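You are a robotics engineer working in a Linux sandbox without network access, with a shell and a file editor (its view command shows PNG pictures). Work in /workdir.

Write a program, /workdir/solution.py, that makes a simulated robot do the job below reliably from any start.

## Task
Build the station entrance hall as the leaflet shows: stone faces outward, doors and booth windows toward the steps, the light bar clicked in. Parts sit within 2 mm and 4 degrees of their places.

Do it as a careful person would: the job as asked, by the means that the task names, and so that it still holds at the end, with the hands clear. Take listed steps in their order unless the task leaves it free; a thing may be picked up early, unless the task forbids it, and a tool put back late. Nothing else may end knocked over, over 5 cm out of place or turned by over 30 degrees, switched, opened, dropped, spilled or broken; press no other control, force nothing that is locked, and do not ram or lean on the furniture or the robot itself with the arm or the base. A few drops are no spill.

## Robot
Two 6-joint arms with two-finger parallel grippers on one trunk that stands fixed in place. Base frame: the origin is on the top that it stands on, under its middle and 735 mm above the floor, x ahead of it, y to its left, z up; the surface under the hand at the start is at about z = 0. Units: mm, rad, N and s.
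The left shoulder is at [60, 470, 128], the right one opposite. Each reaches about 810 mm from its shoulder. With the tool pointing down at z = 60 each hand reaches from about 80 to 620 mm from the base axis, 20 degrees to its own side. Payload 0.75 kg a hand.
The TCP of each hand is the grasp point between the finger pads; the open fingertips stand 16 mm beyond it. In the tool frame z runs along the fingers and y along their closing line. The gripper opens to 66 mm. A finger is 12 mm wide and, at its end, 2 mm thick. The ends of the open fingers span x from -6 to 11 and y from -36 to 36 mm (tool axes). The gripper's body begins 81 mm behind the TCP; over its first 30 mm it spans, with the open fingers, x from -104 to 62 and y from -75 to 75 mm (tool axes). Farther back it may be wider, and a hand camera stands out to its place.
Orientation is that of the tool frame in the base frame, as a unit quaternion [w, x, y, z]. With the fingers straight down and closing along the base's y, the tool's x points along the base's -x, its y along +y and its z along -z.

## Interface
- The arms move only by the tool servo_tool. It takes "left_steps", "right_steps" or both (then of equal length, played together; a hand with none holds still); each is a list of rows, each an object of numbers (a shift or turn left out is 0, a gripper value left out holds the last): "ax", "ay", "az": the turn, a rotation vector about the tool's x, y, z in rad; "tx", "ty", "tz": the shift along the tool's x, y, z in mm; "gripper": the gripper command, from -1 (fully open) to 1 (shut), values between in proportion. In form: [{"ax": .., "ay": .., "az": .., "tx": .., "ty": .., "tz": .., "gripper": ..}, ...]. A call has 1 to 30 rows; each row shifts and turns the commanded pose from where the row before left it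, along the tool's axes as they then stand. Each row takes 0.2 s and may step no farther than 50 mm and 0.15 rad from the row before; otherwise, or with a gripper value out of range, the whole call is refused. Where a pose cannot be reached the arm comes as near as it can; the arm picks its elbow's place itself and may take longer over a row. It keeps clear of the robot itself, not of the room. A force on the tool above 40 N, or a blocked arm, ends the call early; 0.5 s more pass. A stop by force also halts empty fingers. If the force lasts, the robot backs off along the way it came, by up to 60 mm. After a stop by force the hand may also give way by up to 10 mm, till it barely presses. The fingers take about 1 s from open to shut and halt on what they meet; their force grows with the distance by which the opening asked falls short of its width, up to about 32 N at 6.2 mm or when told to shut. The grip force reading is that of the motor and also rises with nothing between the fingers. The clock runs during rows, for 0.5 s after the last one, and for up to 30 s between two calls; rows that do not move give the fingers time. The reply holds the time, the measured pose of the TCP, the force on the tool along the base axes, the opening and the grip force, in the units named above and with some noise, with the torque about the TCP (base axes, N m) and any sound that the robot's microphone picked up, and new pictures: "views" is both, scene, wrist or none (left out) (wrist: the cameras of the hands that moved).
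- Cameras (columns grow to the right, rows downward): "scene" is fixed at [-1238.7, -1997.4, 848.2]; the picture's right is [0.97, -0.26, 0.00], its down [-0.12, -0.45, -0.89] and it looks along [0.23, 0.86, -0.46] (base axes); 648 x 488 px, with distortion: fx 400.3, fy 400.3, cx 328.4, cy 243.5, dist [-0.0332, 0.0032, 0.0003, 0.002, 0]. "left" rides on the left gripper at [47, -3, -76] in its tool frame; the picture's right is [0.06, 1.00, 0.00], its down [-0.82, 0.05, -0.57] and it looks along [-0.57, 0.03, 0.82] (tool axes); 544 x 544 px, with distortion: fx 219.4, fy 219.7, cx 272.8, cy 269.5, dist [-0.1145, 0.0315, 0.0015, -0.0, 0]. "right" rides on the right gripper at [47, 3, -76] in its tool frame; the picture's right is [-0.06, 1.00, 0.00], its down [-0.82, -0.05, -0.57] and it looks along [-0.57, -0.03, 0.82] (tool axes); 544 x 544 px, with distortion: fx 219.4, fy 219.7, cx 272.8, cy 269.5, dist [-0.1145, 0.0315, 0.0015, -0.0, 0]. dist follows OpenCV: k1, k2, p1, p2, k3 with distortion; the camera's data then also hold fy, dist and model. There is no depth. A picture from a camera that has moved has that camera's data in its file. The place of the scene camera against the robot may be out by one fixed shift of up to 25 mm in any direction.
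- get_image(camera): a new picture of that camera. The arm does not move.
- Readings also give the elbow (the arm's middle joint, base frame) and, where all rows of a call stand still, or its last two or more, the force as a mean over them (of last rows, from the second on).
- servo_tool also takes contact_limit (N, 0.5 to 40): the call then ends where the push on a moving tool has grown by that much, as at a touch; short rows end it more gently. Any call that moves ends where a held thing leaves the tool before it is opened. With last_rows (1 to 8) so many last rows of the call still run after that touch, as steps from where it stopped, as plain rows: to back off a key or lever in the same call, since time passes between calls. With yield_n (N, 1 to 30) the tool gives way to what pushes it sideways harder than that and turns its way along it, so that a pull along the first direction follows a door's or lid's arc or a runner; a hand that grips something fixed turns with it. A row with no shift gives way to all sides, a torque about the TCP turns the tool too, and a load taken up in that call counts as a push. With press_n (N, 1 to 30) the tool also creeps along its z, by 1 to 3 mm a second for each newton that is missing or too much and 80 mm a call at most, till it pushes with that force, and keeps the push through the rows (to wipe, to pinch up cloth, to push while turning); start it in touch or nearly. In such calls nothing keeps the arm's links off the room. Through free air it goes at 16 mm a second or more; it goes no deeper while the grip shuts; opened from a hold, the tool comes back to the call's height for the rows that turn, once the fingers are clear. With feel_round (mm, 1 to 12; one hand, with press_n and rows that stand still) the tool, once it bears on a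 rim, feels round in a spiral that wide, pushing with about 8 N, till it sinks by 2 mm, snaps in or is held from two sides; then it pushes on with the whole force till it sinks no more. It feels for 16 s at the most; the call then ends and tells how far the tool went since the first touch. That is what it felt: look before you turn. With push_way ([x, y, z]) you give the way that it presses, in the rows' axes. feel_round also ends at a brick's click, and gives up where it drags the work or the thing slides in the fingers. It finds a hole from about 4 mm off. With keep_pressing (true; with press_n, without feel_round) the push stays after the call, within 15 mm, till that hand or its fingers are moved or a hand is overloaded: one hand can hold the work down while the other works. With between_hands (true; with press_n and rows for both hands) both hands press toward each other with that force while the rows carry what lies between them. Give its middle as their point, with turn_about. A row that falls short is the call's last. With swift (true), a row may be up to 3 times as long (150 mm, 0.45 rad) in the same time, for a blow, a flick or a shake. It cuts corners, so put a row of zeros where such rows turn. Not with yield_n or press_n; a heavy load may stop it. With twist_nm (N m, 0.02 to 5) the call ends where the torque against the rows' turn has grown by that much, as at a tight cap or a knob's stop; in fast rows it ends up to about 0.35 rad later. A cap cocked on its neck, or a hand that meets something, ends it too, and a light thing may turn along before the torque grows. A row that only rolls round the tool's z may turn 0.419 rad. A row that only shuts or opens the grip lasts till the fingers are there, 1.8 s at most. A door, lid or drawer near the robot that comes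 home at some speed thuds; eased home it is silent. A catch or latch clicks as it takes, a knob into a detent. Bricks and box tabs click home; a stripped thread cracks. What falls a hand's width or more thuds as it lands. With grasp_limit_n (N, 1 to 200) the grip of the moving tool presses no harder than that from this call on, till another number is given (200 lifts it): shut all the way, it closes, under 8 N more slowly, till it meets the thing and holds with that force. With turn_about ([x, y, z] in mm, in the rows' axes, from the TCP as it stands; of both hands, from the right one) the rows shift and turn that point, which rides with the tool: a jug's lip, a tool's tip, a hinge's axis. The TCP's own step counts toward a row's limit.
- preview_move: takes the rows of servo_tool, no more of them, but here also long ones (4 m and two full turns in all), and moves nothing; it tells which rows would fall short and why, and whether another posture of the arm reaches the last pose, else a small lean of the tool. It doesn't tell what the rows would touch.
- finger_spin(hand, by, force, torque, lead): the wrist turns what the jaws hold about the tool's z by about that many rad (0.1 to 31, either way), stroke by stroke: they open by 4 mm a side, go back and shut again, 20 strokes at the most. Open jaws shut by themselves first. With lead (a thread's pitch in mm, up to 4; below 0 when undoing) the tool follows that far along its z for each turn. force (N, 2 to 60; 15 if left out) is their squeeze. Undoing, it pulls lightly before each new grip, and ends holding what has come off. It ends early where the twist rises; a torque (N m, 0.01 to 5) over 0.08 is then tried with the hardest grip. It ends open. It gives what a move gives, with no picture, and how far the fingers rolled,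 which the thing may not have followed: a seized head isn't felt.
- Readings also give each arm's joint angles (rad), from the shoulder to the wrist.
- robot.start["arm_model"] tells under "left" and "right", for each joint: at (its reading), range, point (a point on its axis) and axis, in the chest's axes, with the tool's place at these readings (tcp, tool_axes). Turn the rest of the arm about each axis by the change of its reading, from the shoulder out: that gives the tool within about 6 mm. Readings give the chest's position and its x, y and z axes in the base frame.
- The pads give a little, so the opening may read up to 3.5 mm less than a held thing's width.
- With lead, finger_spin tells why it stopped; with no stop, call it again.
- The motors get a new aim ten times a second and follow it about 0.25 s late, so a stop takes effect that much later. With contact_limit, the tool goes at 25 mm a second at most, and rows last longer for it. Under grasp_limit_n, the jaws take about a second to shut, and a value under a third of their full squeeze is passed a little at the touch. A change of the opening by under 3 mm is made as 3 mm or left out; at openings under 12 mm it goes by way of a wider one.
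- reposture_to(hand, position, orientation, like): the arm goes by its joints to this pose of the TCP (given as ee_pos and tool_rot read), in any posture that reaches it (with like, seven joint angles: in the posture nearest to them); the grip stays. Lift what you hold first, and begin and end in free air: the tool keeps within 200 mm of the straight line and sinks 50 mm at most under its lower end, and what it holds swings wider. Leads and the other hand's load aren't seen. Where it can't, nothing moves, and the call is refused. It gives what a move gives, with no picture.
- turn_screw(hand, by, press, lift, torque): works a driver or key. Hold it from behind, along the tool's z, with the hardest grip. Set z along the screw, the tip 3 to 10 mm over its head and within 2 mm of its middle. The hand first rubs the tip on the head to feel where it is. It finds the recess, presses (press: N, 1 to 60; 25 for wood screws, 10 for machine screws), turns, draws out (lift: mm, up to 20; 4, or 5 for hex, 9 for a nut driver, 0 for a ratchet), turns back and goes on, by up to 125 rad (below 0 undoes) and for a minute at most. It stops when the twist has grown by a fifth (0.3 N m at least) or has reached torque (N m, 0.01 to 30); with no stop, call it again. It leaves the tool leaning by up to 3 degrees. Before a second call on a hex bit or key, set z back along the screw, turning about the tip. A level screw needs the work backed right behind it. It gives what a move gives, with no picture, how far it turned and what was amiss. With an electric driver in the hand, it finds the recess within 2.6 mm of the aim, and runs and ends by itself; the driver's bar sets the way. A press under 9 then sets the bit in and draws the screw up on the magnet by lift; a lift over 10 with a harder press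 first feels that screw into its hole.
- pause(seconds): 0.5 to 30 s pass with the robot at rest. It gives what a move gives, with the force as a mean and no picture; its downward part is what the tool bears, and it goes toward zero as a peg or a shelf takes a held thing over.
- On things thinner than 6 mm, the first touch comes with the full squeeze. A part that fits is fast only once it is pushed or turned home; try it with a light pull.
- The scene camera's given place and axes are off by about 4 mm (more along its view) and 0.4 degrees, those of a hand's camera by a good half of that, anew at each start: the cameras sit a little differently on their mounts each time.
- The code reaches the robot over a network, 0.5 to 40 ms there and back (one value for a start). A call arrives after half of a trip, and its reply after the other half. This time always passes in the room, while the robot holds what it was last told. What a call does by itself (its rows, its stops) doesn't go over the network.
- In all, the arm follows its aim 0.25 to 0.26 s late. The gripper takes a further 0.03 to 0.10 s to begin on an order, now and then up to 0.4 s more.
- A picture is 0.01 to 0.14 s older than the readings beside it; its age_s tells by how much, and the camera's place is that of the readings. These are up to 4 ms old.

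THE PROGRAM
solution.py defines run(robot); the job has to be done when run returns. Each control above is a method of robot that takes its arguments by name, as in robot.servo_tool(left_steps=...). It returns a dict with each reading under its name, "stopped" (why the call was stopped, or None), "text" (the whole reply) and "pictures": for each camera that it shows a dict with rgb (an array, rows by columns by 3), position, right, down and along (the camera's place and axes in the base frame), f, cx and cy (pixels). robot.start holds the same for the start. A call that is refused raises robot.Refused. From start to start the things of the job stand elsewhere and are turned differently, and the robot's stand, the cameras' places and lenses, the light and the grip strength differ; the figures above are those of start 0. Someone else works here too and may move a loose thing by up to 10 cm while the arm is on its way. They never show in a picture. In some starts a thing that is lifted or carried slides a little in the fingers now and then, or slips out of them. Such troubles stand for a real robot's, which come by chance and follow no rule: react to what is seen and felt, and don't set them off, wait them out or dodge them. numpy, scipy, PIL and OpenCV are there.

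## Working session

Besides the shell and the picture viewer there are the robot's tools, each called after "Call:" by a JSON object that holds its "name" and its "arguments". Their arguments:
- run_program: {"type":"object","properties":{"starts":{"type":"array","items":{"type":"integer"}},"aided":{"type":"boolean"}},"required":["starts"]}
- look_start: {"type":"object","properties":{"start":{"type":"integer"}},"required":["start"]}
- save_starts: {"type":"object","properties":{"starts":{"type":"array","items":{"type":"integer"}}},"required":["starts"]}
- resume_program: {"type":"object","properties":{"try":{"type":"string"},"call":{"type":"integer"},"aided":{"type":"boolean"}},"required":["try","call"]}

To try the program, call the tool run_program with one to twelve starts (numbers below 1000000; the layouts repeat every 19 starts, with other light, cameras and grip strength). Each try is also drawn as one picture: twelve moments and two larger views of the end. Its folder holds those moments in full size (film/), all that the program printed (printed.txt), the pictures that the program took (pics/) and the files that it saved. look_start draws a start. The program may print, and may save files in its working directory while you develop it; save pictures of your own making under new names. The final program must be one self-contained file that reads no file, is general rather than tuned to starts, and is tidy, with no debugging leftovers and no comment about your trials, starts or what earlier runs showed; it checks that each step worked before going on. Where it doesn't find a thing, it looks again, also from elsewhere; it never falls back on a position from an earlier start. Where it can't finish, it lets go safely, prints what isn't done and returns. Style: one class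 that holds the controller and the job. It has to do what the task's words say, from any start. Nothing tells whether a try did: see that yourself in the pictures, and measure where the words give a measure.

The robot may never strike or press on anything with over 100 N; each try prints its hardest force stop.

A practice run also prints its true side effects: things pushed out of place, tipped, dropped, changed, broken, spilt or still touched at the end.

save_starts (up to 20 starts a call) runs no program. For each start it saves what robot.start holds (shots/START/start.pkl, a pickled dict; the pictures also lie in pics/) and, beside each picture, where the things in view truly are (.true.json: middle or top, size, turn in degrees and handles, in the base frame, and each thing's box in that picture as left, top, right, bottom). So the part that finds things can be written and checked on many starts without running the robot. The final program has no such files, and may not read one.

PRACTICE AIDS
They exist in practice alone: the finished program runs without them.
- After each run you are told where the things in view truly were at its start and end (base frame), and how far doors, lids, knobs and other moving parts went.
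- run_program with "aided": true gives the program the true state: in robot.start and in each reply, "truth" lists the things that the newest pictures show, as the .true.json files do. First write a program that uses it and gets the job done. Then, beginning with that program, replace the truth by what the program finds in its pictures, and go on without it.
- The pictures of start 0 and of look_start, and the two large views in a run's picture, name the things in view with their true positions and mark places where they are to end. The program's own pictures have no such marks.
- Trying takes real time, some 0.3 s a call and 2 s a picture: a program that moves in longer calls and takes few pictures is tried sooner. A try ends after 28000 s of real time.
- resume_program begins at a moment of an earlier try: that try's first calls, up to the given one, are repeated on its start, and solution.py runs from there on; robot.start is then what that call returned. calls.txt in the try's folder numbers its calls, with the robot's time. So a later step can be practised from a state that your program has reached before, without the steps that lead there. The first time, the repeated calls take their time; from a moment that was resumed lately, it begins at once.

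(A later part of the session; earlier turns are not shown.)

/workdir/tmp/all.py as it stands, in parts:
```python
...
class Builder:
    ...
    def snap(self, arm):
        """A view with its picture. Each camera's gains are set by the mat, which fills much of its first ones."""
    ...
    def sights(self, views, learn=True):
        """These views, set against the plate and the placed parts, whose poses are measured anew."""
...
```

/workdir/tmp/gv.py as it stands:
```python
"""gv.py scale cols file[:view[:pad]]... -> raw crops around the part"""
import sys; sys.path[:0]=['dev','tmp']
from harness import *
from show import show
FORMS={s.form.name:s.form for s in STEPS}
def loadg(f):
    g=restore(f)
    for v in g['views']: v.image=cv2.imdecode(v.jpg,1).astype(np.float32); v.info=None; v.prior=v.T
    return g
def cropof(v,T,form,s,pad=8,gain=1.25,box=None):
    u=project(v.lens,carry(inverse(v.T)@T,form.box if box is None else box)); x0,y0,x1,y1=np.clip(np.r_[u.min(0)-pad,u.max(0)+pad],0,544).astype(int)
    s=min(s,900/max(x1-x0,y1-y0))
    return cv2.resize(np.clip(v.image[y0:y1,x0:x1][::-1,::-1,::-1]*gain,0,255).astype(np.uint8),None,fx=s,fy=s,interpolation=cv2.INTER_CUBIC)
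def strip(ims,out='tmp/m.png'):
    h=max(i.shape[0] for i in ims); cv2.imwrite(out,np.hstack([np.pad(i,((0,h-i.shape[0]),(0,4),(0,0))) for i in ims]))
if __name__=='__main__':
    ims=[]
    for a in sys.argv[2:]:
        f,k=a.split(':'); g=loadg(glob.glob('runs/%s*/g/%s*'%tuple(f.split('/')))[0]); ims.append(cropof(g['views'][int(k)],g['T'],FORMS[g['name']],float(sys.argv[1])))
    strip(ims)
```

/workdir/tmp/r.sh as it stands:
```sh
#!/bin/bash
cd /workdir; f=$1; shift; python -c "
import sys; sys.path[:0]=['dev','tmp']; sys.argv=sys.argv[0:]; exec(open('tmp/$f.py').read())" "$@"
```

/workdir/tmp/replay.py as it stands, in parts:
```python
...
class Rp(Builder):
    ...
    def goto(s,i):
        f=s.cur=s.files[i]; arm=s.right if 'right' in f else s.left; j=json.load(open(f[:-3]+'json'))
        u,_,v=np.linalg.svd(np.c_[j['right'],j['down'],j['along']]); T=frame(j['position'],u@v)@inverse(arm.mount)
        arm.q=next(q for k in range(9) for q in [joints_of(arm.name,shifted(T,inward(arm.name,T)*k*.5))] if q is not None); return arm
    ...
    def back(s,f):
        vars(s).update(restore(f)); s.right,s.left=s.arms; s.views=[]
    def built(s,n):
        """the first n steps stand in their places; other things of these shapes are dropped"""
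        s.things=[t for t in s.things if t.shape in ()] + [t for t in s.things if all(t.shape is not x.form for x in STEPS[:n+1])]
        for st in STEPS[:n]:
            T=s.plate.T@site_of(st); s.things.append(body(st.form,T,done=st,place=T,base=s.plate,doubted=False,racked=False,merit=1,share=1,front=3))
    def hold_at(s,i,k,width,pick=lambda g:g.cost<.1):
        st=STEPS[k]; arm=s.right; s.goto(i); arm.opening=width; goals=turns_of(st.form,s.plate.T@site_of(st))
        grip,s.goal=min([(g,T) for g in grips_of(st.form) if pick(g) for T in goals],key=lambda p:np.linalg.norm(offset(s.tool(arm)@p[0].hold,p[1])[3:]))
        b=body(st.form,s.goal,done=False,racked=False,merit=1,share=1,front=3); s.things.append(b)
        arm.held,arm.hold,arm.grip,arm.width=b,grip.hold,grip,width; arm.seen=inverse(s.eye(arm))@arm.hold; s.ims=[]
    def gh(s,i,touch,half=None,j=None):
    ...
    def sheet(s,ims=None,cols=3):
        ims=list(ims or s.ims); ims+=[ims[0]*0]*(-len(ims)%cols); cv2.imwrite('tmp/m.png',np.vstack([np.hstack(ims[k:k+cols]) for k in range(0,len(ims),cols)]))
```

```bash
cd /workdir; cat > tmp/t2.py <<'E'
from replay import *
r=Rp('046_start116'); r.back('tmp/r116.pkl')
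for k,ids in ((7,(480,481)),(8,(480,481)),(9,(520,521)),(10,(563,564)),(11,(605,606))):
    if k>7: r.built(k); r.sights([r.snap(r.goto(i)) for i in ids])
r.built(11); r.hold_at(631,11,10)
for i,t in ((631,0),(635,0),(641,1),(645,0),(653,1)): r.gh(i,t)
r.sheet(r.ims[2:],4)
E
time bash tmp/r.sh t2
```

```text
631 prior [-1.9 -0.7 27.6 | 0.6 0.1 0.0]
    * share 0.50 n [22, 15] g 2.7 [-1.0 -2.7 28.6 | 0.2 0.0 0.1] sd [0.3 0.4 0.5]
      share 0.51 n [22, 15] g 2.6 [-1.0 -2.8 29.2 | 0.4 0.0 0.0] sd [0.3 0.4 0.6]
      share 0.35 n [23, 15] g 2.6 [-2.3 -7.6 26.4 | -3.4 1.6 -0.5] sd [0.4 1.1 0.6]
    cams ['0.77/516', '0.63/237']
   -> True [-1.0 -2.7 28.6 | 0.2 0.0 0.1] [ 2.7 28.7  0.2] slide 1.8
635 prior [-1.5 -0.8 7.9 | -0.6 0.2 -0.1]
    * share 0.52 n [23, 16] g 2.8 [-1.6 -1.1 8.5 | -0.4 0.3 -0.0] sd [0.3 0.4 0.4]
      share 0.52 n [23, 16] g 2.8 [-1.6 -1.1 8.7 | -0.3 0.3 -0.1] sd [0.3 0.4 0.5]
      share 0.47 n [20, 16] g 2.9 [-2.3 -1.1 8.4 | -0.5 1.8 0.5] sd [0.3 0.4 0.5]
    cams ['0.78/477', '0.64/222']
   -> True [-1.6 -1.1 8.5 | -0.4 0.3 -0.0] [1.6 8.6 0.5] slide 2.4
641 prior [-0.4 0.6 0.4 | -0.3 0.2 -0.1]
    * share 0.44 n [20, 12] g 2.7 [-0.5 -0.1 0.8 | -0.6 0.2 -0.1] sd [0.3 1.4 0.6]
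      share 0.44 n [19, 12] g 2.6 [-0.4 -0.4 1.4 | -0.7 0.3 -0.1] sd [0.3 1.7 0.9]
      share 0.41 n [20, 11] g 2.7 [-0.8 -2.9 -6.4 | -4.3 0.7 -0.1] sd [0.3 0.6 0.8]
    cams ['0.74/472', '0.64/214']
   -> True [-0.5 -0.1 0.8 | -0.6 0.2 -0.1] [0.5 0.9 0.7] slide 2.9
645 prior [2.5 2.1 15.6 | 3.0 -3.3 -0.7]
    * share 0.50 n [22, 16] g 2.5 [2.8 2.7 15.2 | 3.1 -3.4 -0.6] sd [0.3 0.4 0.5]
      share 0.49 n [21, 17] g 2.5 [3.0 3.0 13.3 | 2.8 -3.4 -0.7] sd [0.3 0.4 0.5]
      share 0.34 n [23, 19] g 2.4 [3.5 -1.4 8.7 | -1.5 -4.7 -0.9] sd [0.3 0.5 0.6]
      share 0.39 n [23, 18] g 2.4 [3.3 -1.6 9.7 | -1.3 -4.6 -1.6] sd [0.3 0.4 0.5]
    cams ['0.72/571', '0.64/229']
   -> True [2.8 2.7 15.2 | 3.1 -3.4 -0.6] [ 2.8 16.1  4.6] slide 2.3
653 prior [-0.1 2.5 4.8 | 3.9 0.2 -0.2]
    * share 0.51 n [23, 16] g 2.5 [-0.4 2.3 4.9 | 3.7 0.2 -0.3] sd [0.3 0.4 0.6]
      share 0.47 n [23, 17] g 2.4 [-0.4 2.3 4.2 | 3.5 0.3 -0.3] sd [0.3 0.5 0.6]
      share 0.35 n [19, 13] g 2.9 [-1.5 -4.4 -8.3 | -4.8 1.2 -0.3] sd [0.4 1.8 0.6]
      share 0.34 n [17, 14] g 2.8 [-2.3 -9.6 -8.9 | -8.2 1.6 -0.8] sd [0.4 1.7 0.7]
    cams ['0.77/448', '0.65/211']
   -> True [-0.4 2.3 4.9 | 3.7 0.2 -0.3] [2.4 5.5 3.7] slide 2.2
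real	0m19.509s
user	0m18.852s
sys	0m0.628s
```

View /workdir/tmp/m.png

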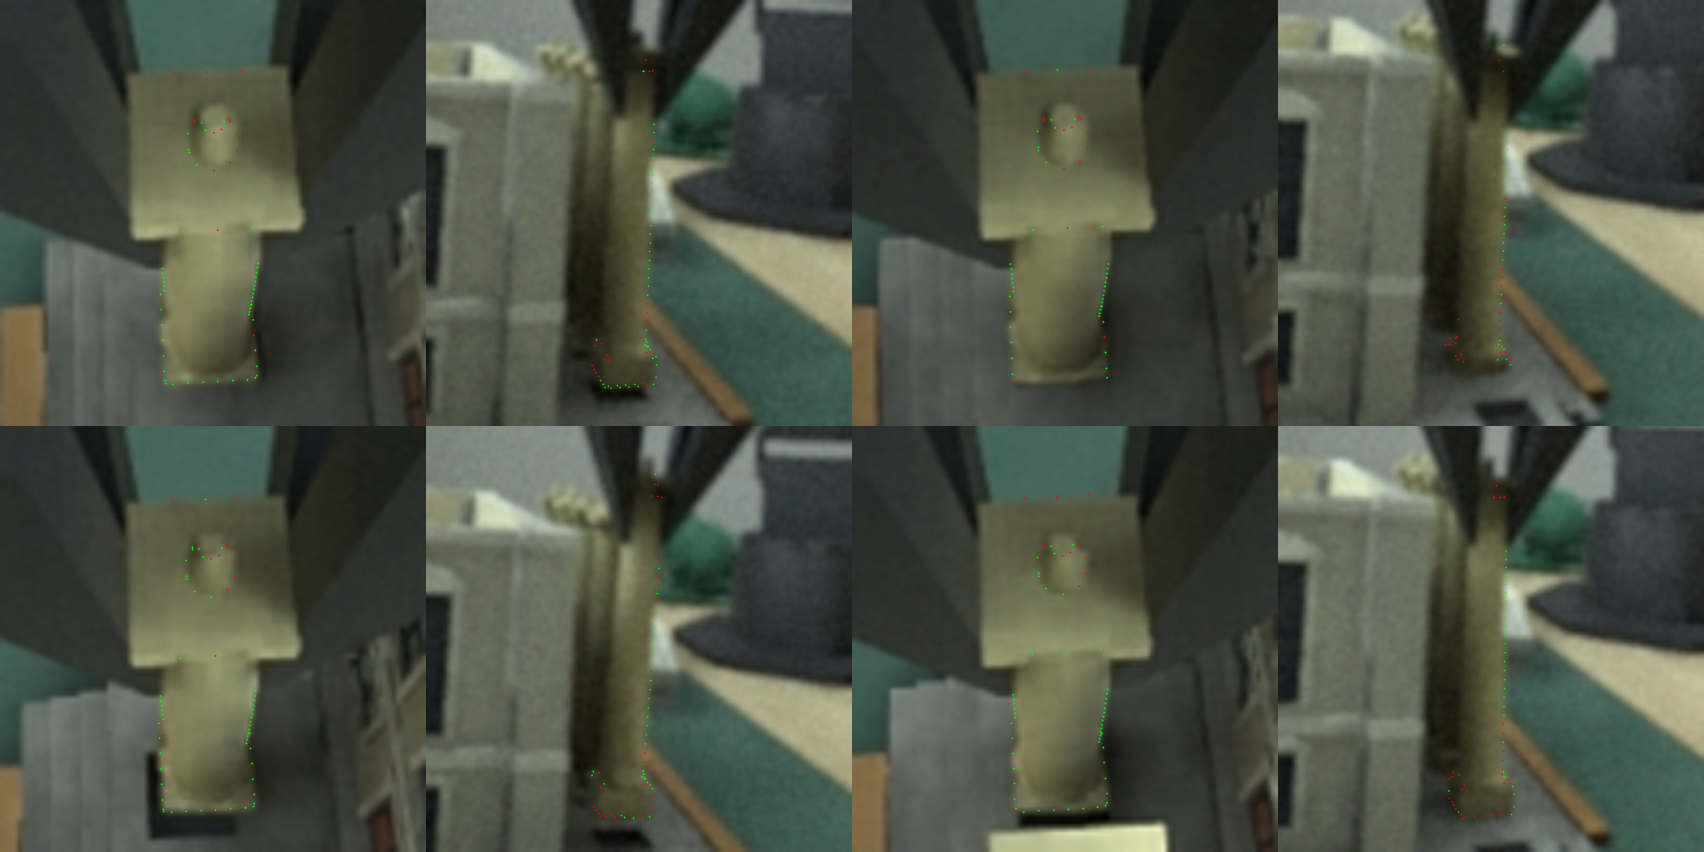

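```bash
cd /workdir; cat > tmp/t2.py <<'E'
from replay import *
r=Rp('046_start113'); r.back('tmp/r113.pkl')
for k,ids in ((7,(547,548)),(8,(594,595)),(9,(648,649))):
    r.built(k); r.sights([r.snap(r.goto(i)) for i in ids])
r.hold_at(676,9,10)
for i in (676,680,688,696,703,711,718,726,733,740,747,754,761,768,776,783,790): r.gh(i,0)
r.sheet([r.ims[k] for k in (2,3,8,9,20,21,32,33)],4)
E
time bash tmp/r.sh t2 | grep -v cams
```

```text
676 prior [-2.3 3.1 26.5 | 0.9 0.3 -0.1]
    * share 0.53 n [29, 20] g 2.4 [-1.8 -0.6 26.5 | -1.8 0.0 -0.3] sd [0.3 0.3 0.4]
      share 0.54 n [28, 20] g 2.3 [-1.7 -0.1 25.3 | -0.3 -0.0 -0.3] sd [0.3 0.3 0.5]
      share 0.44 n [24, 22] g 2.7 [-1.5 -7.2 20.2 | -6.6 0.1 -0.2] sd [0.3 1.  0.5]
      share 0.45 n [27, 20] g 2.7 [-2.1 -4.2 23.3 | -3.1 0.9 0.5] sd [0.3 0.8 0.5]
   -> True [-1.8 -0.6 26.5 | -1.8 0.0 -0.3] [ 1.8 26.8  1.7] slide 0.5
680 prior [-1.0 -1.3 10.2 | -3.0 -0.1 0.2]
    * share 0.57 n [23, 22] g 2.5 [-0.8 -1.2 9.5 | -3.2 -0.1 0.2] sd [0.3 0.4 0.4]
      share 0.55 n [21, 22] g 2.6 [-0.9 -0.0 9.8 | -2.3 -0.1 0.2] sd [0.3 0.9 0.5]
      share 0.55 n [22, 23] g 2.7 [-1.1 0.4 4.8 | -2.1 0.2 1.0] sd [0.3 0.9 0.5]
   -> True [-0.8 -1.2 9.5 | -3.2 -0.1 0.2] [1.2 9.9 3.2] slide 1.1
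688 prior [1.3 -1.8 9.5 | -3.1 -0.5 -0.2]
    * share 0.53 n [20, 22] g 2.4 [1.0 -1.3 9.6 | -2.6 -0.3 -0.2] sd [0.3 0.8 0.4]
      share 0.53 n [21, 22] g 2.4 [1.0 -1.0 9.7 | -2.4 -0.3 -0.2] sd [0.3 0.8 0.4]
      share 0.47 n [22, 20] g 2.8 [2.2 -6.2 5.4 | -5.6 -1.7 -1.3] sd [0.3 1.  0.6]
   -> True [1.0 -1.3 9.6 | -2.6 -0.3 -0.2] [ 1.3 10.   2.6] slide 0.9
696 prior [-2.3 -3.4 8.8 | -3.4 0.1 0.3]
      share 0.49 n [20, 21] g 2.3 [-2.3 -5.2 10.4 | -4.8 0.0 0.3] sd [0.3 0.8 0.4]
    * share 0.58 n [20, 20] g 2.3 [-1.9 -7.5 8.5 | -4.3 -0.1 0.3] sd [0.3 1.  0.6]
      share 0.44 n [20, 23] g 2.5 [-3.2 -9.8 6.6 | -6.6 1.7 0.2] sd [0.3 0.8 0.4]
   -> True [-1.9 -7.5 8.5 | -4.3 -0.1 0.3] [7.5 9.2 4.4] slide 2.2
703 prior [0.9 -2.6 6.7 | -3.1 -0.3 -0.1]
    * share 0.58 n [22, 21] g 2.7 [0.1 -2.4 7.1 | -2.8 0.3 -0.1] sd [0.3 0.8 0.4]
      share 0.58 n [23, 20] g 2.8 [-0.1 0.1 8.7 | -0.3 0.4 -0.1] sd [0.3 0.9 0.6]
      share 0.44 n [25, 15] g 3.0 [0.0 -8.9 2.7 | -9.2 0.5 1.1] sd [0.3 0.7 0.5]
   -> True [0.1 -2.4 7.1 | -2.8 0.3 -0.1] [2.5 7.6 2.9] slide 2.3
711 prior [-3.4 -2.5 6.7 | -2.9 0.6 -0.1]
    * share 0.62 n [22, 21] g 2.6 [-3.0 -2.9 7.2 | -2.9 0.4 -0.1] sd [0.3 0.8 0.4]
      share 0.62 n [22, 21] g 2.6 [-3.0 -0.9 8.4 | -0.8 0.5 -0.1] sd [0.3 0.9 0.5]
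      share 0.57 n [23, 22] g 2.7 [-3.0 -4.9 5.8 | -4.8 0.6 0.3] sd [0.3 0.8 0.4]
   -> True [-3.0 -2.9 7.2 | -2.9 0.4 -0.1] [3.  7.6 3. ] slide 2.5
718 prior [0.7 -2.9 7.3 | -2.7 -0.6 -0.2]
    * share 0.55 n [21, 20] g 2.6 [0.7 -4.0 7.4 | -3.4 -0.6 -0.2] sd [0.3 0.8 0.4]
      share 0.52 n [24, 22] g 2.6 [0.4 1.0 5.2 | -0.5 -0.5 -0.2] sd [0.3 0.4 0.5]
      share 0.43 n [24, 17] g 2.9 [2.0 -7.7 0.9 | -8.9 -2.4 -0.3] sd [0.4 1.2 0.5]
      share 0.41 n [26, 16] g 2.9 [3.0 -11.9 2.0 | -11.6 -3.0 -0.2] sd [0.4 0.9 0.4]
   -> True [0.7 -4.0 7.4 | -3.4 -0.6 -0.2] [4.  8.  3.4] slide 2.7
726 prior [1.6 -1.9 8.7 | -2.7 -0.1 -0.2]
    * share 0.61 n [23, 20] g 2.9 [1.8 -2.2 8.7 | -3.1 -0.4 -0.2] sd [0.3 0.8 0.4]
      share 0.57 n [23, 20] g 2.8 [1.8 0.1 10.2 | -0.7 -0.3 -0.2] sd [0.3 1.1 0.7]
      share 0.56 n [24, 21] g 3.0 [1.7 -5.0 6.5 | -5.8 -0.1 0.3] sd [0.3 0.8 0.5]
   -> True [1.8 -2.2 8.7 | -3.1 -0.4 -0.2] [2.3 9.2 3.1] slide 2.4
733 prior [-0.9 -5.9 5.2 | -4.1 0.3 0.0]
    * share 0.55 n [21, 20] g 2.7 [-0.4 -6.5 5.5 | -4.4 0.0 -0.1] sd [0.3 0.8 0.4]
      share 0.50 n [20, 21] g 2.7 [-0.7 2.1 5.5 | 1.3 0.2 -0.1] sd [0.3 0.9 0.6]
      share 0.48 n [21, 16] g 2.8 [-0.3 -10.5 2.5 | -8.0 0.1 0.2] sd [0.3 1.  0.5]
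   -> True [-0.4 -6.5 5.5 | -4.4 0.0 -0.1] [6.5 6.1 4.4] slide 2.7
740 prior [-0.8 -4.2 7.9 | -3.5 -0.2 -0.3]
    * share 0.58 n [22, 20] g 2.6 [-1.6 -8.7 8.9 | -6.4 0.1 -0.3] sd [0.3 0.8 0.4]
      share 0.49 n [22, 20] g 2.5 [-1.5 -4.9 8.1 | -4.3 0.1 -0.3] sd [0.3 1.2 0.5]
      share 0.34 n [25, 17] g 2.7 [-0.3 -11.1 2.6 | -11.5 -0.8 0.7] sd [0.4 1.1 0.5]
      share 0.42 n [27, 17] g 2.9 [0.9 -15.0 7.0 | -11.5 -2.2 0.5] sd [0.4 1.  0.5]
   -> True [-1.6 -8.7 8.9 | -6.4 0.1 -0.3] [8.8 9.9 6.4] slide 3.1
747 prior [-1.3 -4.7 6.1 | -4.8 0.1 0.2]
    * share 0.59 n [25, 20] g 2.8 [-1.3 -5.6 6.4 | -5.3 0.2 0.2] sd [0.3 0.7 0.4]
      share 0.53 n [23, 21] g 2.7 [-1.6 2.2 5.8 | -0.2 0.5 0.1] sd [0.3 0.8 0.5]
      share 0.58 n [25, 20] g 2.8 [-1.1 -6.1 6.4 | -5.6 0.3 -0.1] sd [0.3 0.7 0.4]
   -> True [-1.3 -5.6 6.4 | -5.3 0.2 0.2] [5.7 7.2 5.3] slide 3.5
754 prior [0.7 -6.8 5.6 | -4.6 -0.3 -0.1]
    * share 0.55 n [22, 20] g 2.7 [0.2 -6.9 5.8 | -4.5 -0.3 -0.1] sd [0.3 0.8 0.4]
      share 0.52 n [21, 21] g 2.6 [-0.3 1.8 5.3 | 0.9 0.1 0.0] sd [0.3 0.9 0.5]
      share 0.51 n [23, 19] g 2.7 [-0.6 -9.4 4.3 | -7.0 0.5 -0.1] sd [0.3 0.9 0.4]
   -> True [0.2 -6.9 5.8 | -4.5 -0.3 -0.1] [6.9 6.5 4.5] slide 3.7
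761 prior [-1.4 -5.6 5.2 | -4.3 -0.1 0.3]
    * share 0.42 n [22, 20] g 2.7 [-0.6 -4.6 5.6 | -3.6 -0.3 0.2] sd [0.3 1.2 0.5]
      share 0.48 n [21, 21] g 2.7 [-0.6 1.3 5.3 | -0.2 -0.3 0.3] sd [0.3 0.9 0.5]
      share 0.45 n [26, 20] g 2.5 [-0.7 -7.5 3.8 | -6.8 -0.0 1.0] sd [0.3 1.1 0.4]
   -> True [-0.6 -4.6 5.6 | -3.6 -0.3 0.2] [4.6 6.2 3.6] slide 4.0
768 prior [-0.7 0.9 4.9 | -0.9 0.2 -0.1]
    * share 0.47 n [23, 20] g 2.6 [-0.7 0.8 5.0 | -1.1 -0.0 -0.1] sd [0.3 0.8 0.4]
      share 0.51 n [24, 19] g 2.6 [-0.5 -0.5 4.8 | -3.2 -0.2 -0.1] sd [0.3 0.9 0.4]
      share 0.40 n [28, 19] g 2.9 [1.0 -14.4 4.3 | -13.7 -1.5 -0.1] sd [0.4 0.8 0.4]
      share 0.49 n [29, 15] g 2.7 [0.4 -12.9 5.2 | -10.7 -0.9 -1.1] sd [0.3 0.8 0.4]
   -> True [-0.7 0.8 5.0 | -1.1 -0.0 -0.1] [0.8 5.2 1.1] slide 3.8
776 prior [-0.5 -5.8 5.6 | -2.9 -0.1 0.1]
      share 0.36 n [21, 20] g 2.3 [-0.6 -7.5 6.2 | -4.1 0.1 0.1] sd [0.4 1.  0.5]
    * share 0.44 n [19, 20] g 2.4 [-1.0 1.5 5.0 | 0.9 0.4 0.1] sd [0.4 1.  0.5]
      share 0.29 n [27, 15] g 2.6 [1.1 -13.4 10.1 | -10.9 -1.8 -0.9] sd [0.4 0.9 0.4]
      share 0.33 n [27, 21] g 2.6 [1.9 -20.4 4.0 | -14.2 -2.1 -2.2] sd [0.4 1.2 0.5]
      share 0.32 n [27, 22] g 2.8 [2.5 -19.8 3.5 | -13.9 -2.6 -2.6] sd [0.4 1.3 0.5]
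   -> True [-1.0 1.5 5.0 | 0.9 0.4 0.1] [1.6 5.2 1. ] slide 2.3
783 prior [-2.0 7.0 4.8 | 1.9 0.3 0.1]
    * share 0.46 n [24, 22] g 2.6 [-1.4 1.8 5.3 | -1.4 -0.2 0.1] sd [0.3 0.8 0.5]
      share 0.49 n [24, 21] g 2.5 [-1.2 0.4 5.1 | -3.5 -0.3 0.1] sd [0.3 0.9 0.4]
      share 0.36 n [31, 14] g 2.4 [-1.7 -12.6 11.6 | -9.9 0.1 -0.5] sd [0.3 0.9 0.4]
      share 0.37 n [32, 19] g 2.5 [-0.7 -16.1 9.1 | -14.6 -0.9 -1.2] sd [0.3 0.8 0.3]
   -> True [-1.4 1.8 5.3 | -1.4 -0.2 0.1] [1.8 5.5 1.4] slide 2.8
790 prior [-0.7 -3.6 5.1 | -2.7 -0.1 -0.0]
    * share 0.43 n [19, 20] g 2.4 [-0.8 0.3 4.9 | -0.7 -0.0 -0.0] sd [0.4 0.9 0.4]
      share 0.46 n [19, 22] g 2.3 [-0.7 1.2 5.0 | -0.1 -0.0 -0.0] sd [0.4 0.8 0.4]
      share 0.30 n [29, 16] g 2.5 [0.8 -15.7 9.8 | -13.5 -1.5 0.9] sd [0.4 0.9 0.4]
      share 0.33 n [27, 18] g 2.5 [0.8 -15.2 10.4 | -12.5 -1.5 0.1] sd [0.4 0.9 0.4]
   -> True [-0.8 0.3 4.9 | -0.7 -0.0 -0.0] [0.8 5.  0.7] slide 2.1
real	0m49.993s
user	0m48.794s
sys	0m1.160s
```

View /workdir/tmp/m.png

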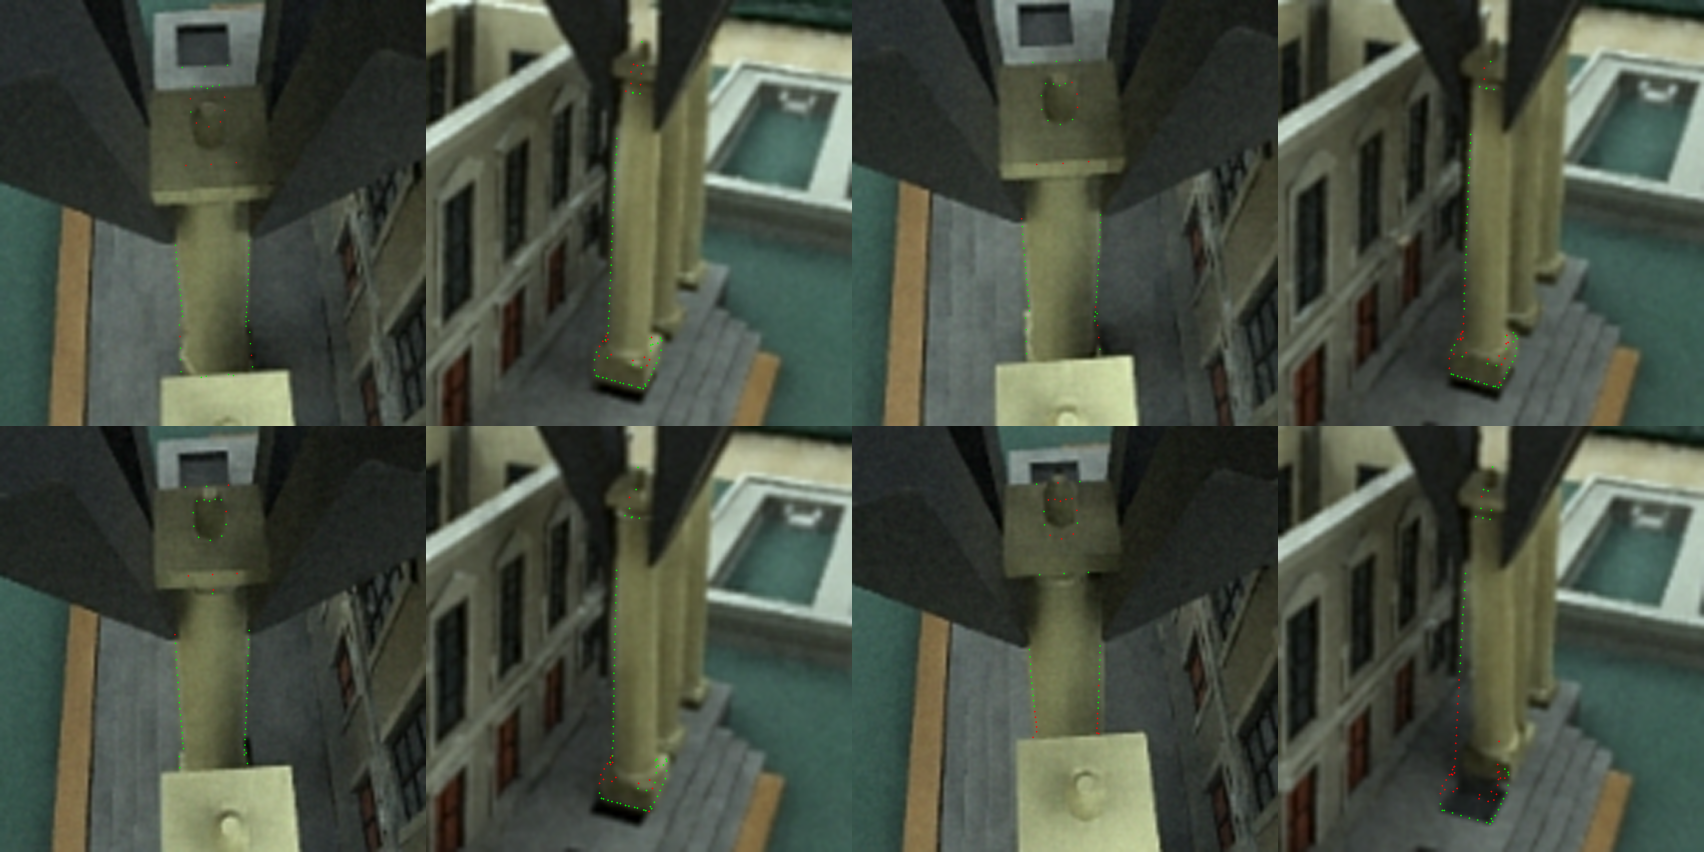

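```bash
cd /workdir
cat tmp/bench.py; sed -n 1,60p src/b_shapes*; grep -n "COLUMN\b" -A8 src/c_parts* | head -60; du -sh runs/04[135]*/g | tail -3; ls runs/045_start92/g | wc -l; grep -A1 "gauge n" runs/045_start92/log.txt | sed -n 100,120p
```

```text
"""edge-fit benchmark on gauge dumps: error against the (rounded) truth from perturbed starts"""
from gv import *
rng=np.random.default_rng(0); R={}
for f in sorted(sum([glob.glob('runs/%s*/g/*gauge*'%r) for r in sys.argv[1].split(',')],[])):
    g=loadg(f); t=g['truth']; form=FORMS[g['name']]
    if t is None or len(g['views'])<2: continue
    c=carry(g['W'],np.array(t['centre'],float))
    if np.linalg.norm(c-carry(g['T'],form.middle))>4: continue
    for k in range(3):
        V=[Record(**dict(vars(v),info=tightness(.3,.06))) for v in g['views']]
        T=nudge(g['T'],np.r_[rng.normal(size=3)*1.2,rng.normal(size=3)*.6*DEG]); b=body(form,T,tightness(1.5,1.2)); fit(V,[b],g['others'])
        R.setdefault(g['name'],[]).append(np.r_[carry(b.T,form.middle)-c,((heading(b.T)-heading(g['W']))/DEG-t['yaw']+45)%90-45,b.share,b.T[:3,3]])
for k,r in R.items():
    r=np.array(r); print('%-13s n%3d mean'%(k,len(r)//3),r[:,:4].mean(0),'sd',r[:,:4].std(0),'share %.2f min %.2f'%(r[:,4].mean(),r[:,4].min()),'repeat %.2f'%np.sqrt(r[:,5:].reshape(-1,3,3).var(1).sum(1).mean()))
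# -------------------------------------------------------------------- shapes

(ANY, HIDDEN, MAT, TABLE, PLY, PAVING, PIT, STONE, WHITE, CREAM, SAND, SLATE, BROWN, GREEN, TEAL,
 GLASS, DIAL, ORANGE, DARK, RED, ICE, AMBER) = range(22)
COLOURS = np.array([
    (0, 0, 0), (0, 0, 0), (70, 100, 90), (183, 176, 144), (165, 150, 112), (166, 175, 172),
    (90, 96, 96), (175, 184, 166), (192, 202, 190), (208, 208, 170), (218, 220, 166),
    (98, 112, 116), (105, 76, 58), (85, 132, 96), (85, 150, 136), (48, 58, 60), (239, 239, 228),
    (185, 150, 108), (58, 63, 67), (120, 52, 30), (215, 230, 233), (222, 182, 76)], float)


def box(xs, ys, zs, stuff):
    return np.array(list(product(xs, ys, zs)), float), stuff


def block(w, d, z0, z1, stuff, x=0, y=0):
    return box((x - w / 2, x + w / 2), (y - d / 2, y + d / 2), (z0, z1), stuff)


def lathe(rings, stuff, n=16):
    a = (np.arange(n) + 0.5) * 2 * np.pi / n
    return np.vstack([np.c_[r * np.cos(a), r * np.sin(a), np.full(n, z)] for r, z in rings]), stuff


def slab(w, d, z0, z1, stuff, holes):
    """A plate with holes (w, d, x, y), cut into boxes."""
    ys = sorted({-d / 2, d / 2} | {y + s * hd / 2 for _, hd, _, y in holes for s in (-1, 1)})
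    boxes = []
    for y0, y1 in zip(ys, ys[1:]):
        cuts = [x + s * hw / 2 for hw, hd, x, y in holes for s in (-1, 1)
                if abs((y0 + y1) / 2 - y) < hd / 2]
        xs = [-w / 2] + sorted(cuts) + [w / 2]
        boxes += [box(span, (y0, y1), (z0, z1), stuff) for span in zip(xs[::2], xs[1::2])]
    return boxes


def shape(solids, step=2.5, berth=1):
    """A union of convex solids, with points along its open edges; it needs berth times the usual clearance."""
    planes, starts, stuffs, rows = [], [], [], []
    for corners, stuff in solids:
        hull = ConvexHull(corners)
        faces, face_of = np.unique(hull.equations.round(5), axis=0, return_inverse=True)
        starts.append(len(planes))
        planes += list(faces)
        stuffs += [stuff] * len(faces)
        for i, k in product(range(len(face_of)), range(3)):
            j = hull.neighbors[i, k]
            if i < j and face_of[i] != face_of[j]:
                a, b = corners[np.delete(hull.simplices[i], k)]
                length = np.linalg.norm(b - a)
                n = max(1, int(length / step))
                rows += [np.r_[a + t * (b - a), (b - a) / n, faces[face_of[i], :3],
                               faces[face_of[j], :3]] for t in (np.arange(n) + 0.5) / n]
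    corners = np.vstack([c for c, _ in solids])
    s = Record(planes=np.array(planes, np.float32), starts=np.array(starts), stuffs=np.array(stuffs),
               owner=np.repeat(np.arange(len(starts)), np.diff(np.r_[starts, len(planes)])),
               corners=corners, low=corners.min(0), high=corners.max(0), berth=berth)
    s.middle = (s.low + s.high) / 2
    p, along, n1, n2 = np.split(np.array(rows), 4, 1)
    free = (gap(s, p + 0.15 * (n1 - 0.6 * n2)) > 0) | (gap(s, p + 0.15 * (n2 - 0.6 * n1)) > 0)
71:COLUMN = part('column', [foot(16, 16, 8.3, SAND), lathe([(7.3, 8.3), (7.3, 10.3)], SAND, 12),
72-                         lathe([(6.5, 10.3), (6.2, 50), (5.5, 93.3)], SAND),
73-                         lathe([(5.5, 93.3), (6.8, 96.8)], SAND, 8), block(14.5, 14.5, 96.8, 100, SAND),
74-                         lathe([(2.2, 100), (2.2, 103), (1, 106)], SAND, 8)], 4)
75-WINDOW_WALL = wall('window wall', 174, 14)
76-DOOR_WALL = wall('door wall', 174, 14, 40)
77-SIDE_WALL = wall('side wall', 46, 12)
78-FRAME = part('ceiling frame', slab(187, 125, 17.3, 22, WHITE, [(179.6, 117.3, 0, 0)])
79-             + slab(182, 119.8, 0, 17.3, WHITE, [(148.2, 50, 0, 19), (148.2, 16.2, 0, -30.1)])
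28M	runs/045_start95/g
30M	runs/045_start96/g
30M	runs/045_start98/g
140
#456 692s c156   gauge n 46 *0.63/3.4(1.7) 0.64/3.4(2.4) 0.62/4.0(2.5) change [0.2 0.2 1.7 | 0.1 0.1 0.0] cams 0.4/0.63 0.4/0.79 low 0.30/40/bench
           at (303.1 -280.3 79.4) yaw -179.9 tilt 0.3 truth [ 303. -281.   80.] -180 0 goal [-0.8 0.0 10.4 | 0.0 0.3 0.1]
--
#463 700s c158   gauge n 38 *0.63/3.3(1.0) 0.65/3.3(2.2) 0.51/4.1(7.2) change [0.3 0.1 1.0 | 0.1 -0.1 -0.0] cams 0.3/0.62 0.4/0.79 low 0.28/42/bench
           at (303.6 -280.0 70.0) yaw -179.7 tilt 0.1 truth [ 303. -280.   69.] -180 0 goal [-0.1 0.3 1.0 | 0.1 0.0 0.3]
#468 705s c161   gauge n 61 *0.76/3.7(0.4) 0.76/3.7(0.6) 0.65/3.8(3.2) change [0.3 0.2 0.0 | -0.0 -0.1 0.1] cams 0.5/0.69 0.4/0.80 low 0.23/26/bench
           at (304.0 -280.1 69.0) yaw -179.9 tilt 0.1 truth [ 304. -280.   69.] -180 0 goal [0.3 0.2 0.0 | -0.0 -0.1 0.1]
--
#488 746s c165   gauge n 50 *0.52/2.9(1.0) 0.52/2.9(1.7) 0.45/3.1(5.2) change [0.3 -0.8 0.9 | -0.3 -0.2 -0.0] cams 0.4/0.80 0.4/0.80 low 0.77/56/side w
           at (303.2 -248.0 94.7) yaw 90.0 tilt 0.4 truth [ 303. -248.   94.] 90 1 goal [-0.7 0.5 25.7 | 0.4 0.2 -0.0]
--
#492 750s c168   gauge n 39 *0.59/2.6(0.3) 0.57/2.5(0.6) 0.45/2.9(6.4) 0.40/2.9(9.6) change [0.1 0.3 0.0 | 0.0 -0.1 0.0] cams 0.4/0.80 0.4/0.80 low 0.77/262/door w
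           at (304.4 -249.2 78.6) yaw 89.9 tilt 0.1 truth [ 304. -250.   78.] 90 0 goal [0.8 -1.1 9.6 | -0.1 -0.1 -0.1]
--
#499 758s c171   gauge n 34 *0.52/2.4(0.8) 0.49/2.5(1.8) 0.32/2.4(10.4) 0.38/2.8(10.5) change [0.2 -0.5 0.7 | -0.1 -0.1 0.0] cams 0.6/0.80 0.3/0.79 low 0.76/263/door w
           at (303.2 -248.5 70.1) yaw 90.2 tilt 0.2 truth [ 303. -249.   69.] 90 0 goal [-0.4 -0.3 1.1 | 0.1 -0.2 0.2]
#504 764s c174   gauge n 60 *0.71/3.4(0.7) 0.73/3.4(1.7) 0.60/3.4(3.4) change [-0.3 -0.2 0.5 | -0.2 -0.2 0.0] cams 0.4/0.80 0.3/0.79 low 0.75/57/side w
           at (303.2 -248.1 69.5) yaw 90.0 tilt 0.3 truth [ 303. -248.   69.] 90 0 goal [-0.3 -0.2 0.5 | -0.2 -0.2 0.0]
--
#527 802s c178   gauge n 48 *0.54/1.6(1.7) 0.52/1.5(3.7) 0.58/1.8(6.8) change [-0.7 -1.7 0.1 | -1.1 0.4 0.0] cams 0.3/0.75 0.3/0.78 low 0.72/18/column
           at (299.9 -214.3 98.4) yaw -90.1 tilt 0.8 truth [ 300. -214.   91.] -91 1 BAD goal [-4.1 2.4 29.4 | 0.7 0.4 -0.1]
```

```bash
cd /workdir; sed -n 60,200p src/b_shapes*; cat src/c_parts*
```

```text
    free = (gap(s, p + 0.15 * (n1 - 0.6 * n2)) > 0) | (gap(s, p + 0.15 * (n2 - 0.6 * n1)) > 0)
    s.points, s.along, s.n1, s.n2 = p[free], along[free], n1[free], n2[free]
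    s.box = box(*zip(s.low, s.high), ANY)[0]
    return s


def skin(s, step):
    """Points on a grid over the shape's surface, with their normals, stuffs and areas."""
    rows = []
    for axis, sign in product(range(3), (-1, 1)):
        counts = np.ceil((s.high - s.low) / step).astype(int)
        counts[axis] = 1
        cell = (s.high - s.low) / counts
        aims = s.low + (np.indices(counts).reshape(3, -1).T + 0.5) * cell
        origin = s.middle + np.eye(3)[axis] * sign * 20000
        rays = (aims - origin) / np.linalg.norm(aims - origin, axis=1, keepdims=True)
        reach, who, stuff, normal = cast([body(s, np.eye(4))], origin, rays)
        k = (who == 0) & (np.abs(normal).argmax(1) == axis)
        area = np.prod(cell) / cell[axis] / np.abs(normal[k, axis])
        rows.append(np.c_[origin + rays[k] * reach[k, None], normal[k], stuff[k], area])
    rows = np.vstack(rows)
    return Record(points=rows[:, :3], normals=rows[:, 3:6], stuffs=rows[:, 6].astype(int), areas=rows[:, 7])


def probes_of(s, step):
    """Points on the shape's faces and edges, about step apart, to test it against others."""
    points = np.vstack([s.corners, s.points, skin(s, step).points])
    return points[np.unique((points / step * 1.3).round(), axis=0, return_index=True)[1]]


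def gap(s, points):
    """A lower bound of each point's distance from the shape; below 0 inside it."""
    heights = points.astype(np.float32) @ s.planes[:, :3].T + s.planes[:, 3]
    return np.maximum.reduceat(heights, s.starts, 1).min(1)


def clearance(clouds, obstacles, cap=30.0):
    """For each cloud of points its least gap from the obstacles, up to cap."""
    least, low, high = np.full(len(clouds), cap), clouds.min(1), clouds.max(1)
    for thing in obstacles:
        s, corners = thing.shape, carry(thing.T, thing.shape.box)
        rows = np.flatnonzero(np.maximum(corners.min(0) - high, low - corners.max(0)).max(1) < least * s.berth)
        local = carry(inverse(thing.T), clouds[rows])
        r, k = np.nonzero(np.maximum(s.low - local, local - s.high).max(2) < least[rows, None] * s.berth)
        np.minimum.at(least, rows[r], gap(s, local[r, k]) / s.berth)
    return least


def cast(bodies, origin, rays):
    """For each unit ray the distance, index, stuff and normal of the body that it meets."""
    n = len(rays)
    reach, who, stuff, normal = np.full(n, np.inf), np.full(n, -1), np.zeros(n, int), np.zeros((n, 3))
    for i, body in enumerate(bodies):
        s, R = body.shape, body.T[:3, :3]
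        o, d = (origin - body.T[:3, 3]) @ R, rays @ R + 1e-9
        a, b = (s.low - o) / d, (s.high - o) / d
        near, far = np.minimum(a, b).max(1), np.maximum(a, b).min(1)
        hits = np.flatnonzero((near <= far) & (far > 0) & (near < reach))
        batch = 1000000 // len(s.planes)
        for k in (hits[j:j + batch] for j in range(0, len(hits), batch)):
            slope = d[k].astype(np.float32) @ s.planes[:, :3].T + 1e-12
            t = -(s.planes[:, :3] @ o + s.planes[:, 3]).astype(np.float32) / slope
            enter = np.where(slope < 0, t, -np.inf)
            inward = np.maximum.reduceat(enter, s.starts, 1)
            outward = np.minimum.reduceat(np.where(slope > 0, t, np.inf), s.starts, 1)
            inward[(inward > outward) | (inward <= 0)] = np.inf
            face = np.where(s.owner == inward.argmin(1)[:, None], enter, -np.inf).argmax(1)
            nearer = inward.min(1) < reach[k]
            k, face = k[nearer], face[nearer]
            reach[k], who[k], stuff[k] = inward.min(1)[nearer], i, s.stuffs[face]
            normal[k] = s.planes[face, :3] @ R.T
    return reach, who, stuff, normal


def shade(stuff, normal, light):
    return COLOURS[stuff] * (light[0] + (light[1] - light[0]) * np.clip(normal[:, 2], -0.4, 1))[:, None]


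def body(form, T, info=None, **more):
    """A shape in the world; with info, a fit may move it about the pose that it has now."""
    return Record(shape=form, T=T, prior=T, info=info, **more)


# ------------------------------------------------------------ kit and hands
# A part's frame: origin in the middle of its foot, x along it, front toward -y.

MAT_TOP, PLATE_TOP, SOCKET_DEPTH, PLAY = 9.0, 21.0, 5.0, 0.4
COLUMN_XS = [(k - 2.5) * 32.12 for k in range(6)]
LAMP_XS = [(k - 3.5) * 17.12 for k in range(8)]
BAYS = np.array([-61.1, -32.1, 0, 32.1, 61.1])
SOCKETS = ([(174, 14, 0, 50.1), (174, 14, 0, -14.2), (30, 18, 0, 30)]
           + [(12, 46, s * 80.3, 18) for s in (-1, 1)] + [(36, 14, s * 44.1, 18) for s in (-1, 1)]
           + [(16, 16, x, -48.3) for x in COLUMN_XS])


def prism(outline, ys, stuff):
    return np.array([(x, y, z) for y in ys for x, z in outline], float), stuff


def taper(sections, stuff):
    return np.array([(x, y, z) for z, xs, ys in sections for x in xs for y in ys], float), stuff


def foot(w, d, height, stuff):
    """A block whose lower edges are bevelled."""
    return taper([(z, (cut - w / 2, w / 2 - cut), (cut - d / 2, d / 2 - cut))
                  for z, cut in ((0, 1), (1, 0), (height, 0))], stuff)


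def turned(solid, R):
    return solid[0] @ R.T, solid[1]


def gable(eave, ridge, ys, stuff):
    return prism(((-88.7, 5), (88.7, 5), (-88.7, eave), (88.7, eave), (0, ridge)), ys, stuff)


def dials(radius, proud, stuff):
    ring = [(radius * np.cos(a), 21.2 + radius * np.sin(a)) for a in np.arange(12) * np.pi / 6]
    dial = prism(ring, (-12 - proud, 12 + proud), stuff)
    return [dial, turned(dial, spin(Z * np.pi / 2))]


def part(name, solids, turns=1):
    """A shape that can be searched for. It looks the same in so many turns about its z."""
    s = shape(solids)
    size = s.high - s.low
    s.name, s.turns = name, turns
    s.skin = skin(s, np.sqrt(size @ np.roll(size, 1) / 130))
    s.probes = probes_of(s, 6)
    return s


def wall(name, length, depth, doors=0):
    """A wall on a plinth, with two rows of windows and a cornice in front; the long ones end in piers."""
    solids = [foot(length, depth, 8.8, PAVING), block(length, 6, 8.8, 100, STONE),
              block(length, 1, 96, 100, STONE, y=-3)]
    for x in BAYS[np.abs(BAYS) < length / 2]:
        solids += [block(16.2, 6.2, 48.3, 84.1, GLASS, x),
                   block(16.2, 6.2, *((9.8, 36.9, RED) if abs(x) < doors else (17.4, 36.8, GLASS)), x)]
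    for x in (-79.8, 79.8) * (length > 100):
        solids += [block(13.6, 13.3, 8.8, 96, STONE, x), block(14.4, 14.2, 96, 100, STONE, x)]
    s = part(name, solids)
    s.skin.stuffs[(s.skin.stuffs == STONE) & (s.skin.normals[:, 1] > 0.9)] = CREAM  # its inner face is plain
    ledge = (s.skin.stuffs == PAVING) & (s.skin.normals[:, 2] > 0.9)  # from above its top shows, not its plinth
    s.skin.points[ledge] = s.skin.points[ledge] * (1, 0.4, 0) + Z * 100
    s.skin.stuffs[ledge], s.skin.areas[ledge] = STONE, 0.4 * s.skin.areas[ledge]
    return s


PLATE = part('base plate', slab(189, 127, -SOCKET_DEPTH, 0, PAVING,
                                [(w + 2 * PLAY, d + 2 * PLAY, x, y) for w, d, x, y in SOCKETS])
             + [block(189, 127, MAT_TOP - PLATE_TOP, -SOCKET_DEPTH, PIT)])
COLUMN = part('column', [foot(16, 16, 8.3, SAND), lathe([(7.3, 8.3), (7.3, 10.3)], SAND, 12),
                         lathe([(6.5, 10.3), (6.2, 50), (5.5, 93.3)], SAND),
                         lathe([(5.5, 93.3), (6.8, 96.8)], SAND, 8), block(14.5, 14.5, 96.8, 100, SAND),
                         lathe([(2.2, 100), (2.2, 103), (1, 106)], SAND, 8)], 4)
WINDOW_WALL = wall('window wall', 174, 14)
DOOR_WALL = wall('door wall', 174, 14, 40)
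SIDE_WALL = wall('side wall', 46, 12)
FRAME = part('ceiling frame', slab(187, 125, 17.3, 22, WHITE, [(179.6, 117.3, 0, 0)])
             + slab(182, 119.8, 0, 17.3, WHITE, [(148.2, 50, 0, 19), (148.2, 16.2, 0, -30.1)])
             + [block(14, d, 2.4, top, WHITE, x, 19 + y) for x in (-67.2, 67.2)
                for d, top, y in ((15, 6.6, 0), (2.5, 11.3, -8.7), (2.5, 11.3, 8.7))])
ROOF = part('roof', [block(179.3, 117.1, 0, 6, STONE), gable(6.1, 30.4, (-56.5, 56.5), SLATE),
                     gable(7.2, 30.8, (-58.3, -56.5), STONE), gable(7.2, 30.8, (56.5, 58.3), STONE),
                     block(32, 32, 20, 38.3, STONE)] + slab(32, 32, 38.3, 43.8, STONE, [(25, 25, 0, 0)]), 2)
TURRET = part('turret', [foot(24.2, 24.2, 33.3, STONE), block(28.2, 28.2, 33.3, 36.4, WHITE),
                         lathe([(4.2, 36.4), (4.2, 42), (3.2, 43)], STONE, 8)]
              + dials(9.4, 0.3, DARK) + dials(7.8, 0.5, DIAL), 4)
DOME = part('dome', [lathe([(12, 0), (12, 10), (11.1, 14.6), (8.5, 18.5), (4.6, 21.1), (2, 21.9)], TEAL),
                     lathe([(2, 21.9), (0.3, 30)], TEAL, 6), lathe([(4.5, -0.1), (4.5, 1)], DARK, 8)], 8)
BOOTH = part('booth', [block(30, 18, 0, 33.5, GREEN), block(32, 20, 33.5, 36, WHITE)]
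             + [block(10.2, 1, 17, 30.9, SAND, x=s * 7.1, y=-8.7) for s in (-1, 1)])
BENCH = part('bench', [block(36, 14, 0, 5.6, STONE), block(34.4, 13.5, 5.6, 10.3, BROWN),
                       block(34.4, 2.9, 10.3, 17, BROWN)]
             + [block(1.3, 13.8, 5.6, 12.7, BROWN, x=k * 16.8) for k in (-1, 0, 1)], 2)
BAR = part('light bar', [block(147, 13.2, 0, 7.4, WHITE), block(147, 13.2, 7.4, 7.9, ICE)]
           + [block(4.1, 4.1, 7.4, 8.1, AMBER, x) for x in LAMP_XS], 2)
BAR.skin.points[BAR.skin.stuffs == ICE, 1] *= 0.6  # its top is sampled between the copper tracks

# The work board in the plate's frame: mat, steps and battens, racks, and the leaflet that leans behind.
RACKS = ([(174, 14, -235, y) for y in (53, -2)] + [(46, 12, x, -57) for x in (-285, -185)]
         + [(16, 16, -135 - 40 * k, -117) for k in range(6)])
MAT_BOARD = shape([block(760, 520, -PLATE_TOP, -13, PLY, y=98), block(752, 512, -13, -12, MAT, y=98)], 20)
LEAFLET = shape([taper([(-12, (-212, 212), (160, 310)), (252, (-212, 212), (306, 310))], ANY)], 20)
BOARD = [MAT_BOARD,
         shape([taper([(-12, (-72, 72), (-81, -63.5)), (-2, (-72, 72), (-66, -63.5))], PAVING)]
               + [block(114, 8, -12.5, -8, ORANGE, y=y) for y in (-86, 68)]
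               + [block(8, 73, -12.5, -8, ORANGE, x, -9) for x in (-99, 99)], 20),
         shape([block(w + 10, d + 10, -12.5, -8, ORANGE, x, y) for w, d, x, y in RACKS], 20),
         LEAFLET]
ROOM = ([shape([box((-60, 900), (-1200, 1200), (-20, 0), TABLE)], 500),
         shape([lathe([(54, 0), (54, 40), (40, 90)], ANY), lathe([(32, 90), (32, 900)], ANY, 8)], 50)]
        + [shape([(lathe(rings, DARK, 8)[0] + (*SHOULDER[hand][:2], 0), DARK) for rings in (
            [(111, 0), (111, 20)], [(76, 20), (76, 75)], [(60, 75), (60, 170)])], 50, 2) for hand in HANDS])
MAT_EVERYWHERE = shape([box((0, 900), (-1200, 1200), (0, 1), MAT)], 500)
UNSEEN = shape([box((40, 560), (-750, 900), (0, 125), ANY)], 500)

FINGERS = [shape([taper([(z, xs, np.multiply(ys, side)) for z, xs, ys in (
    (16.5, (-3.5, 8.5), (0, 2.5)), (-10, (-12, 16), (0, 11)), (-40, (-23, 26), (3, 28)),
    (-80, (-28, 30), (5, 31)))], HIDDEN)], 4) for side in (-1, 1)]
PALM = shape([box((-28, 28), (-75, 75), (-115, -72), HIDDEN),
              box((-112, -28), (-22, 22), (-138, -91), HIDDEN),
              box((28, 66), (-24, 24), (-115, -68), HIDDEN),
              box((-35, 35), (-35, 35), (-225, -115), HIDDEN)], 8)
LOWER_ARM = shape([box((-35, 35), (-35, 35), (-FOREARM - 30, 25), HIDDEN)], 15)
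for limb, spacing in ((FINGERS[0], 5), (FINGERS[1], 5), (PALM, 11), (LOWER_ARM, 25)):
    limb.probes = probes_of(limb, spacing)


def hand_bodies(T, opening):
    return [body(PALM, T)] + [body(finger, T @ frame(Y * side * opening / 2))
                              for finger, side in zip(FINGERS, (-1, 1))]


def cloud(bodies):
    return np.vstack([carry(b.T, b.shape.probes) for b in bodies])
```

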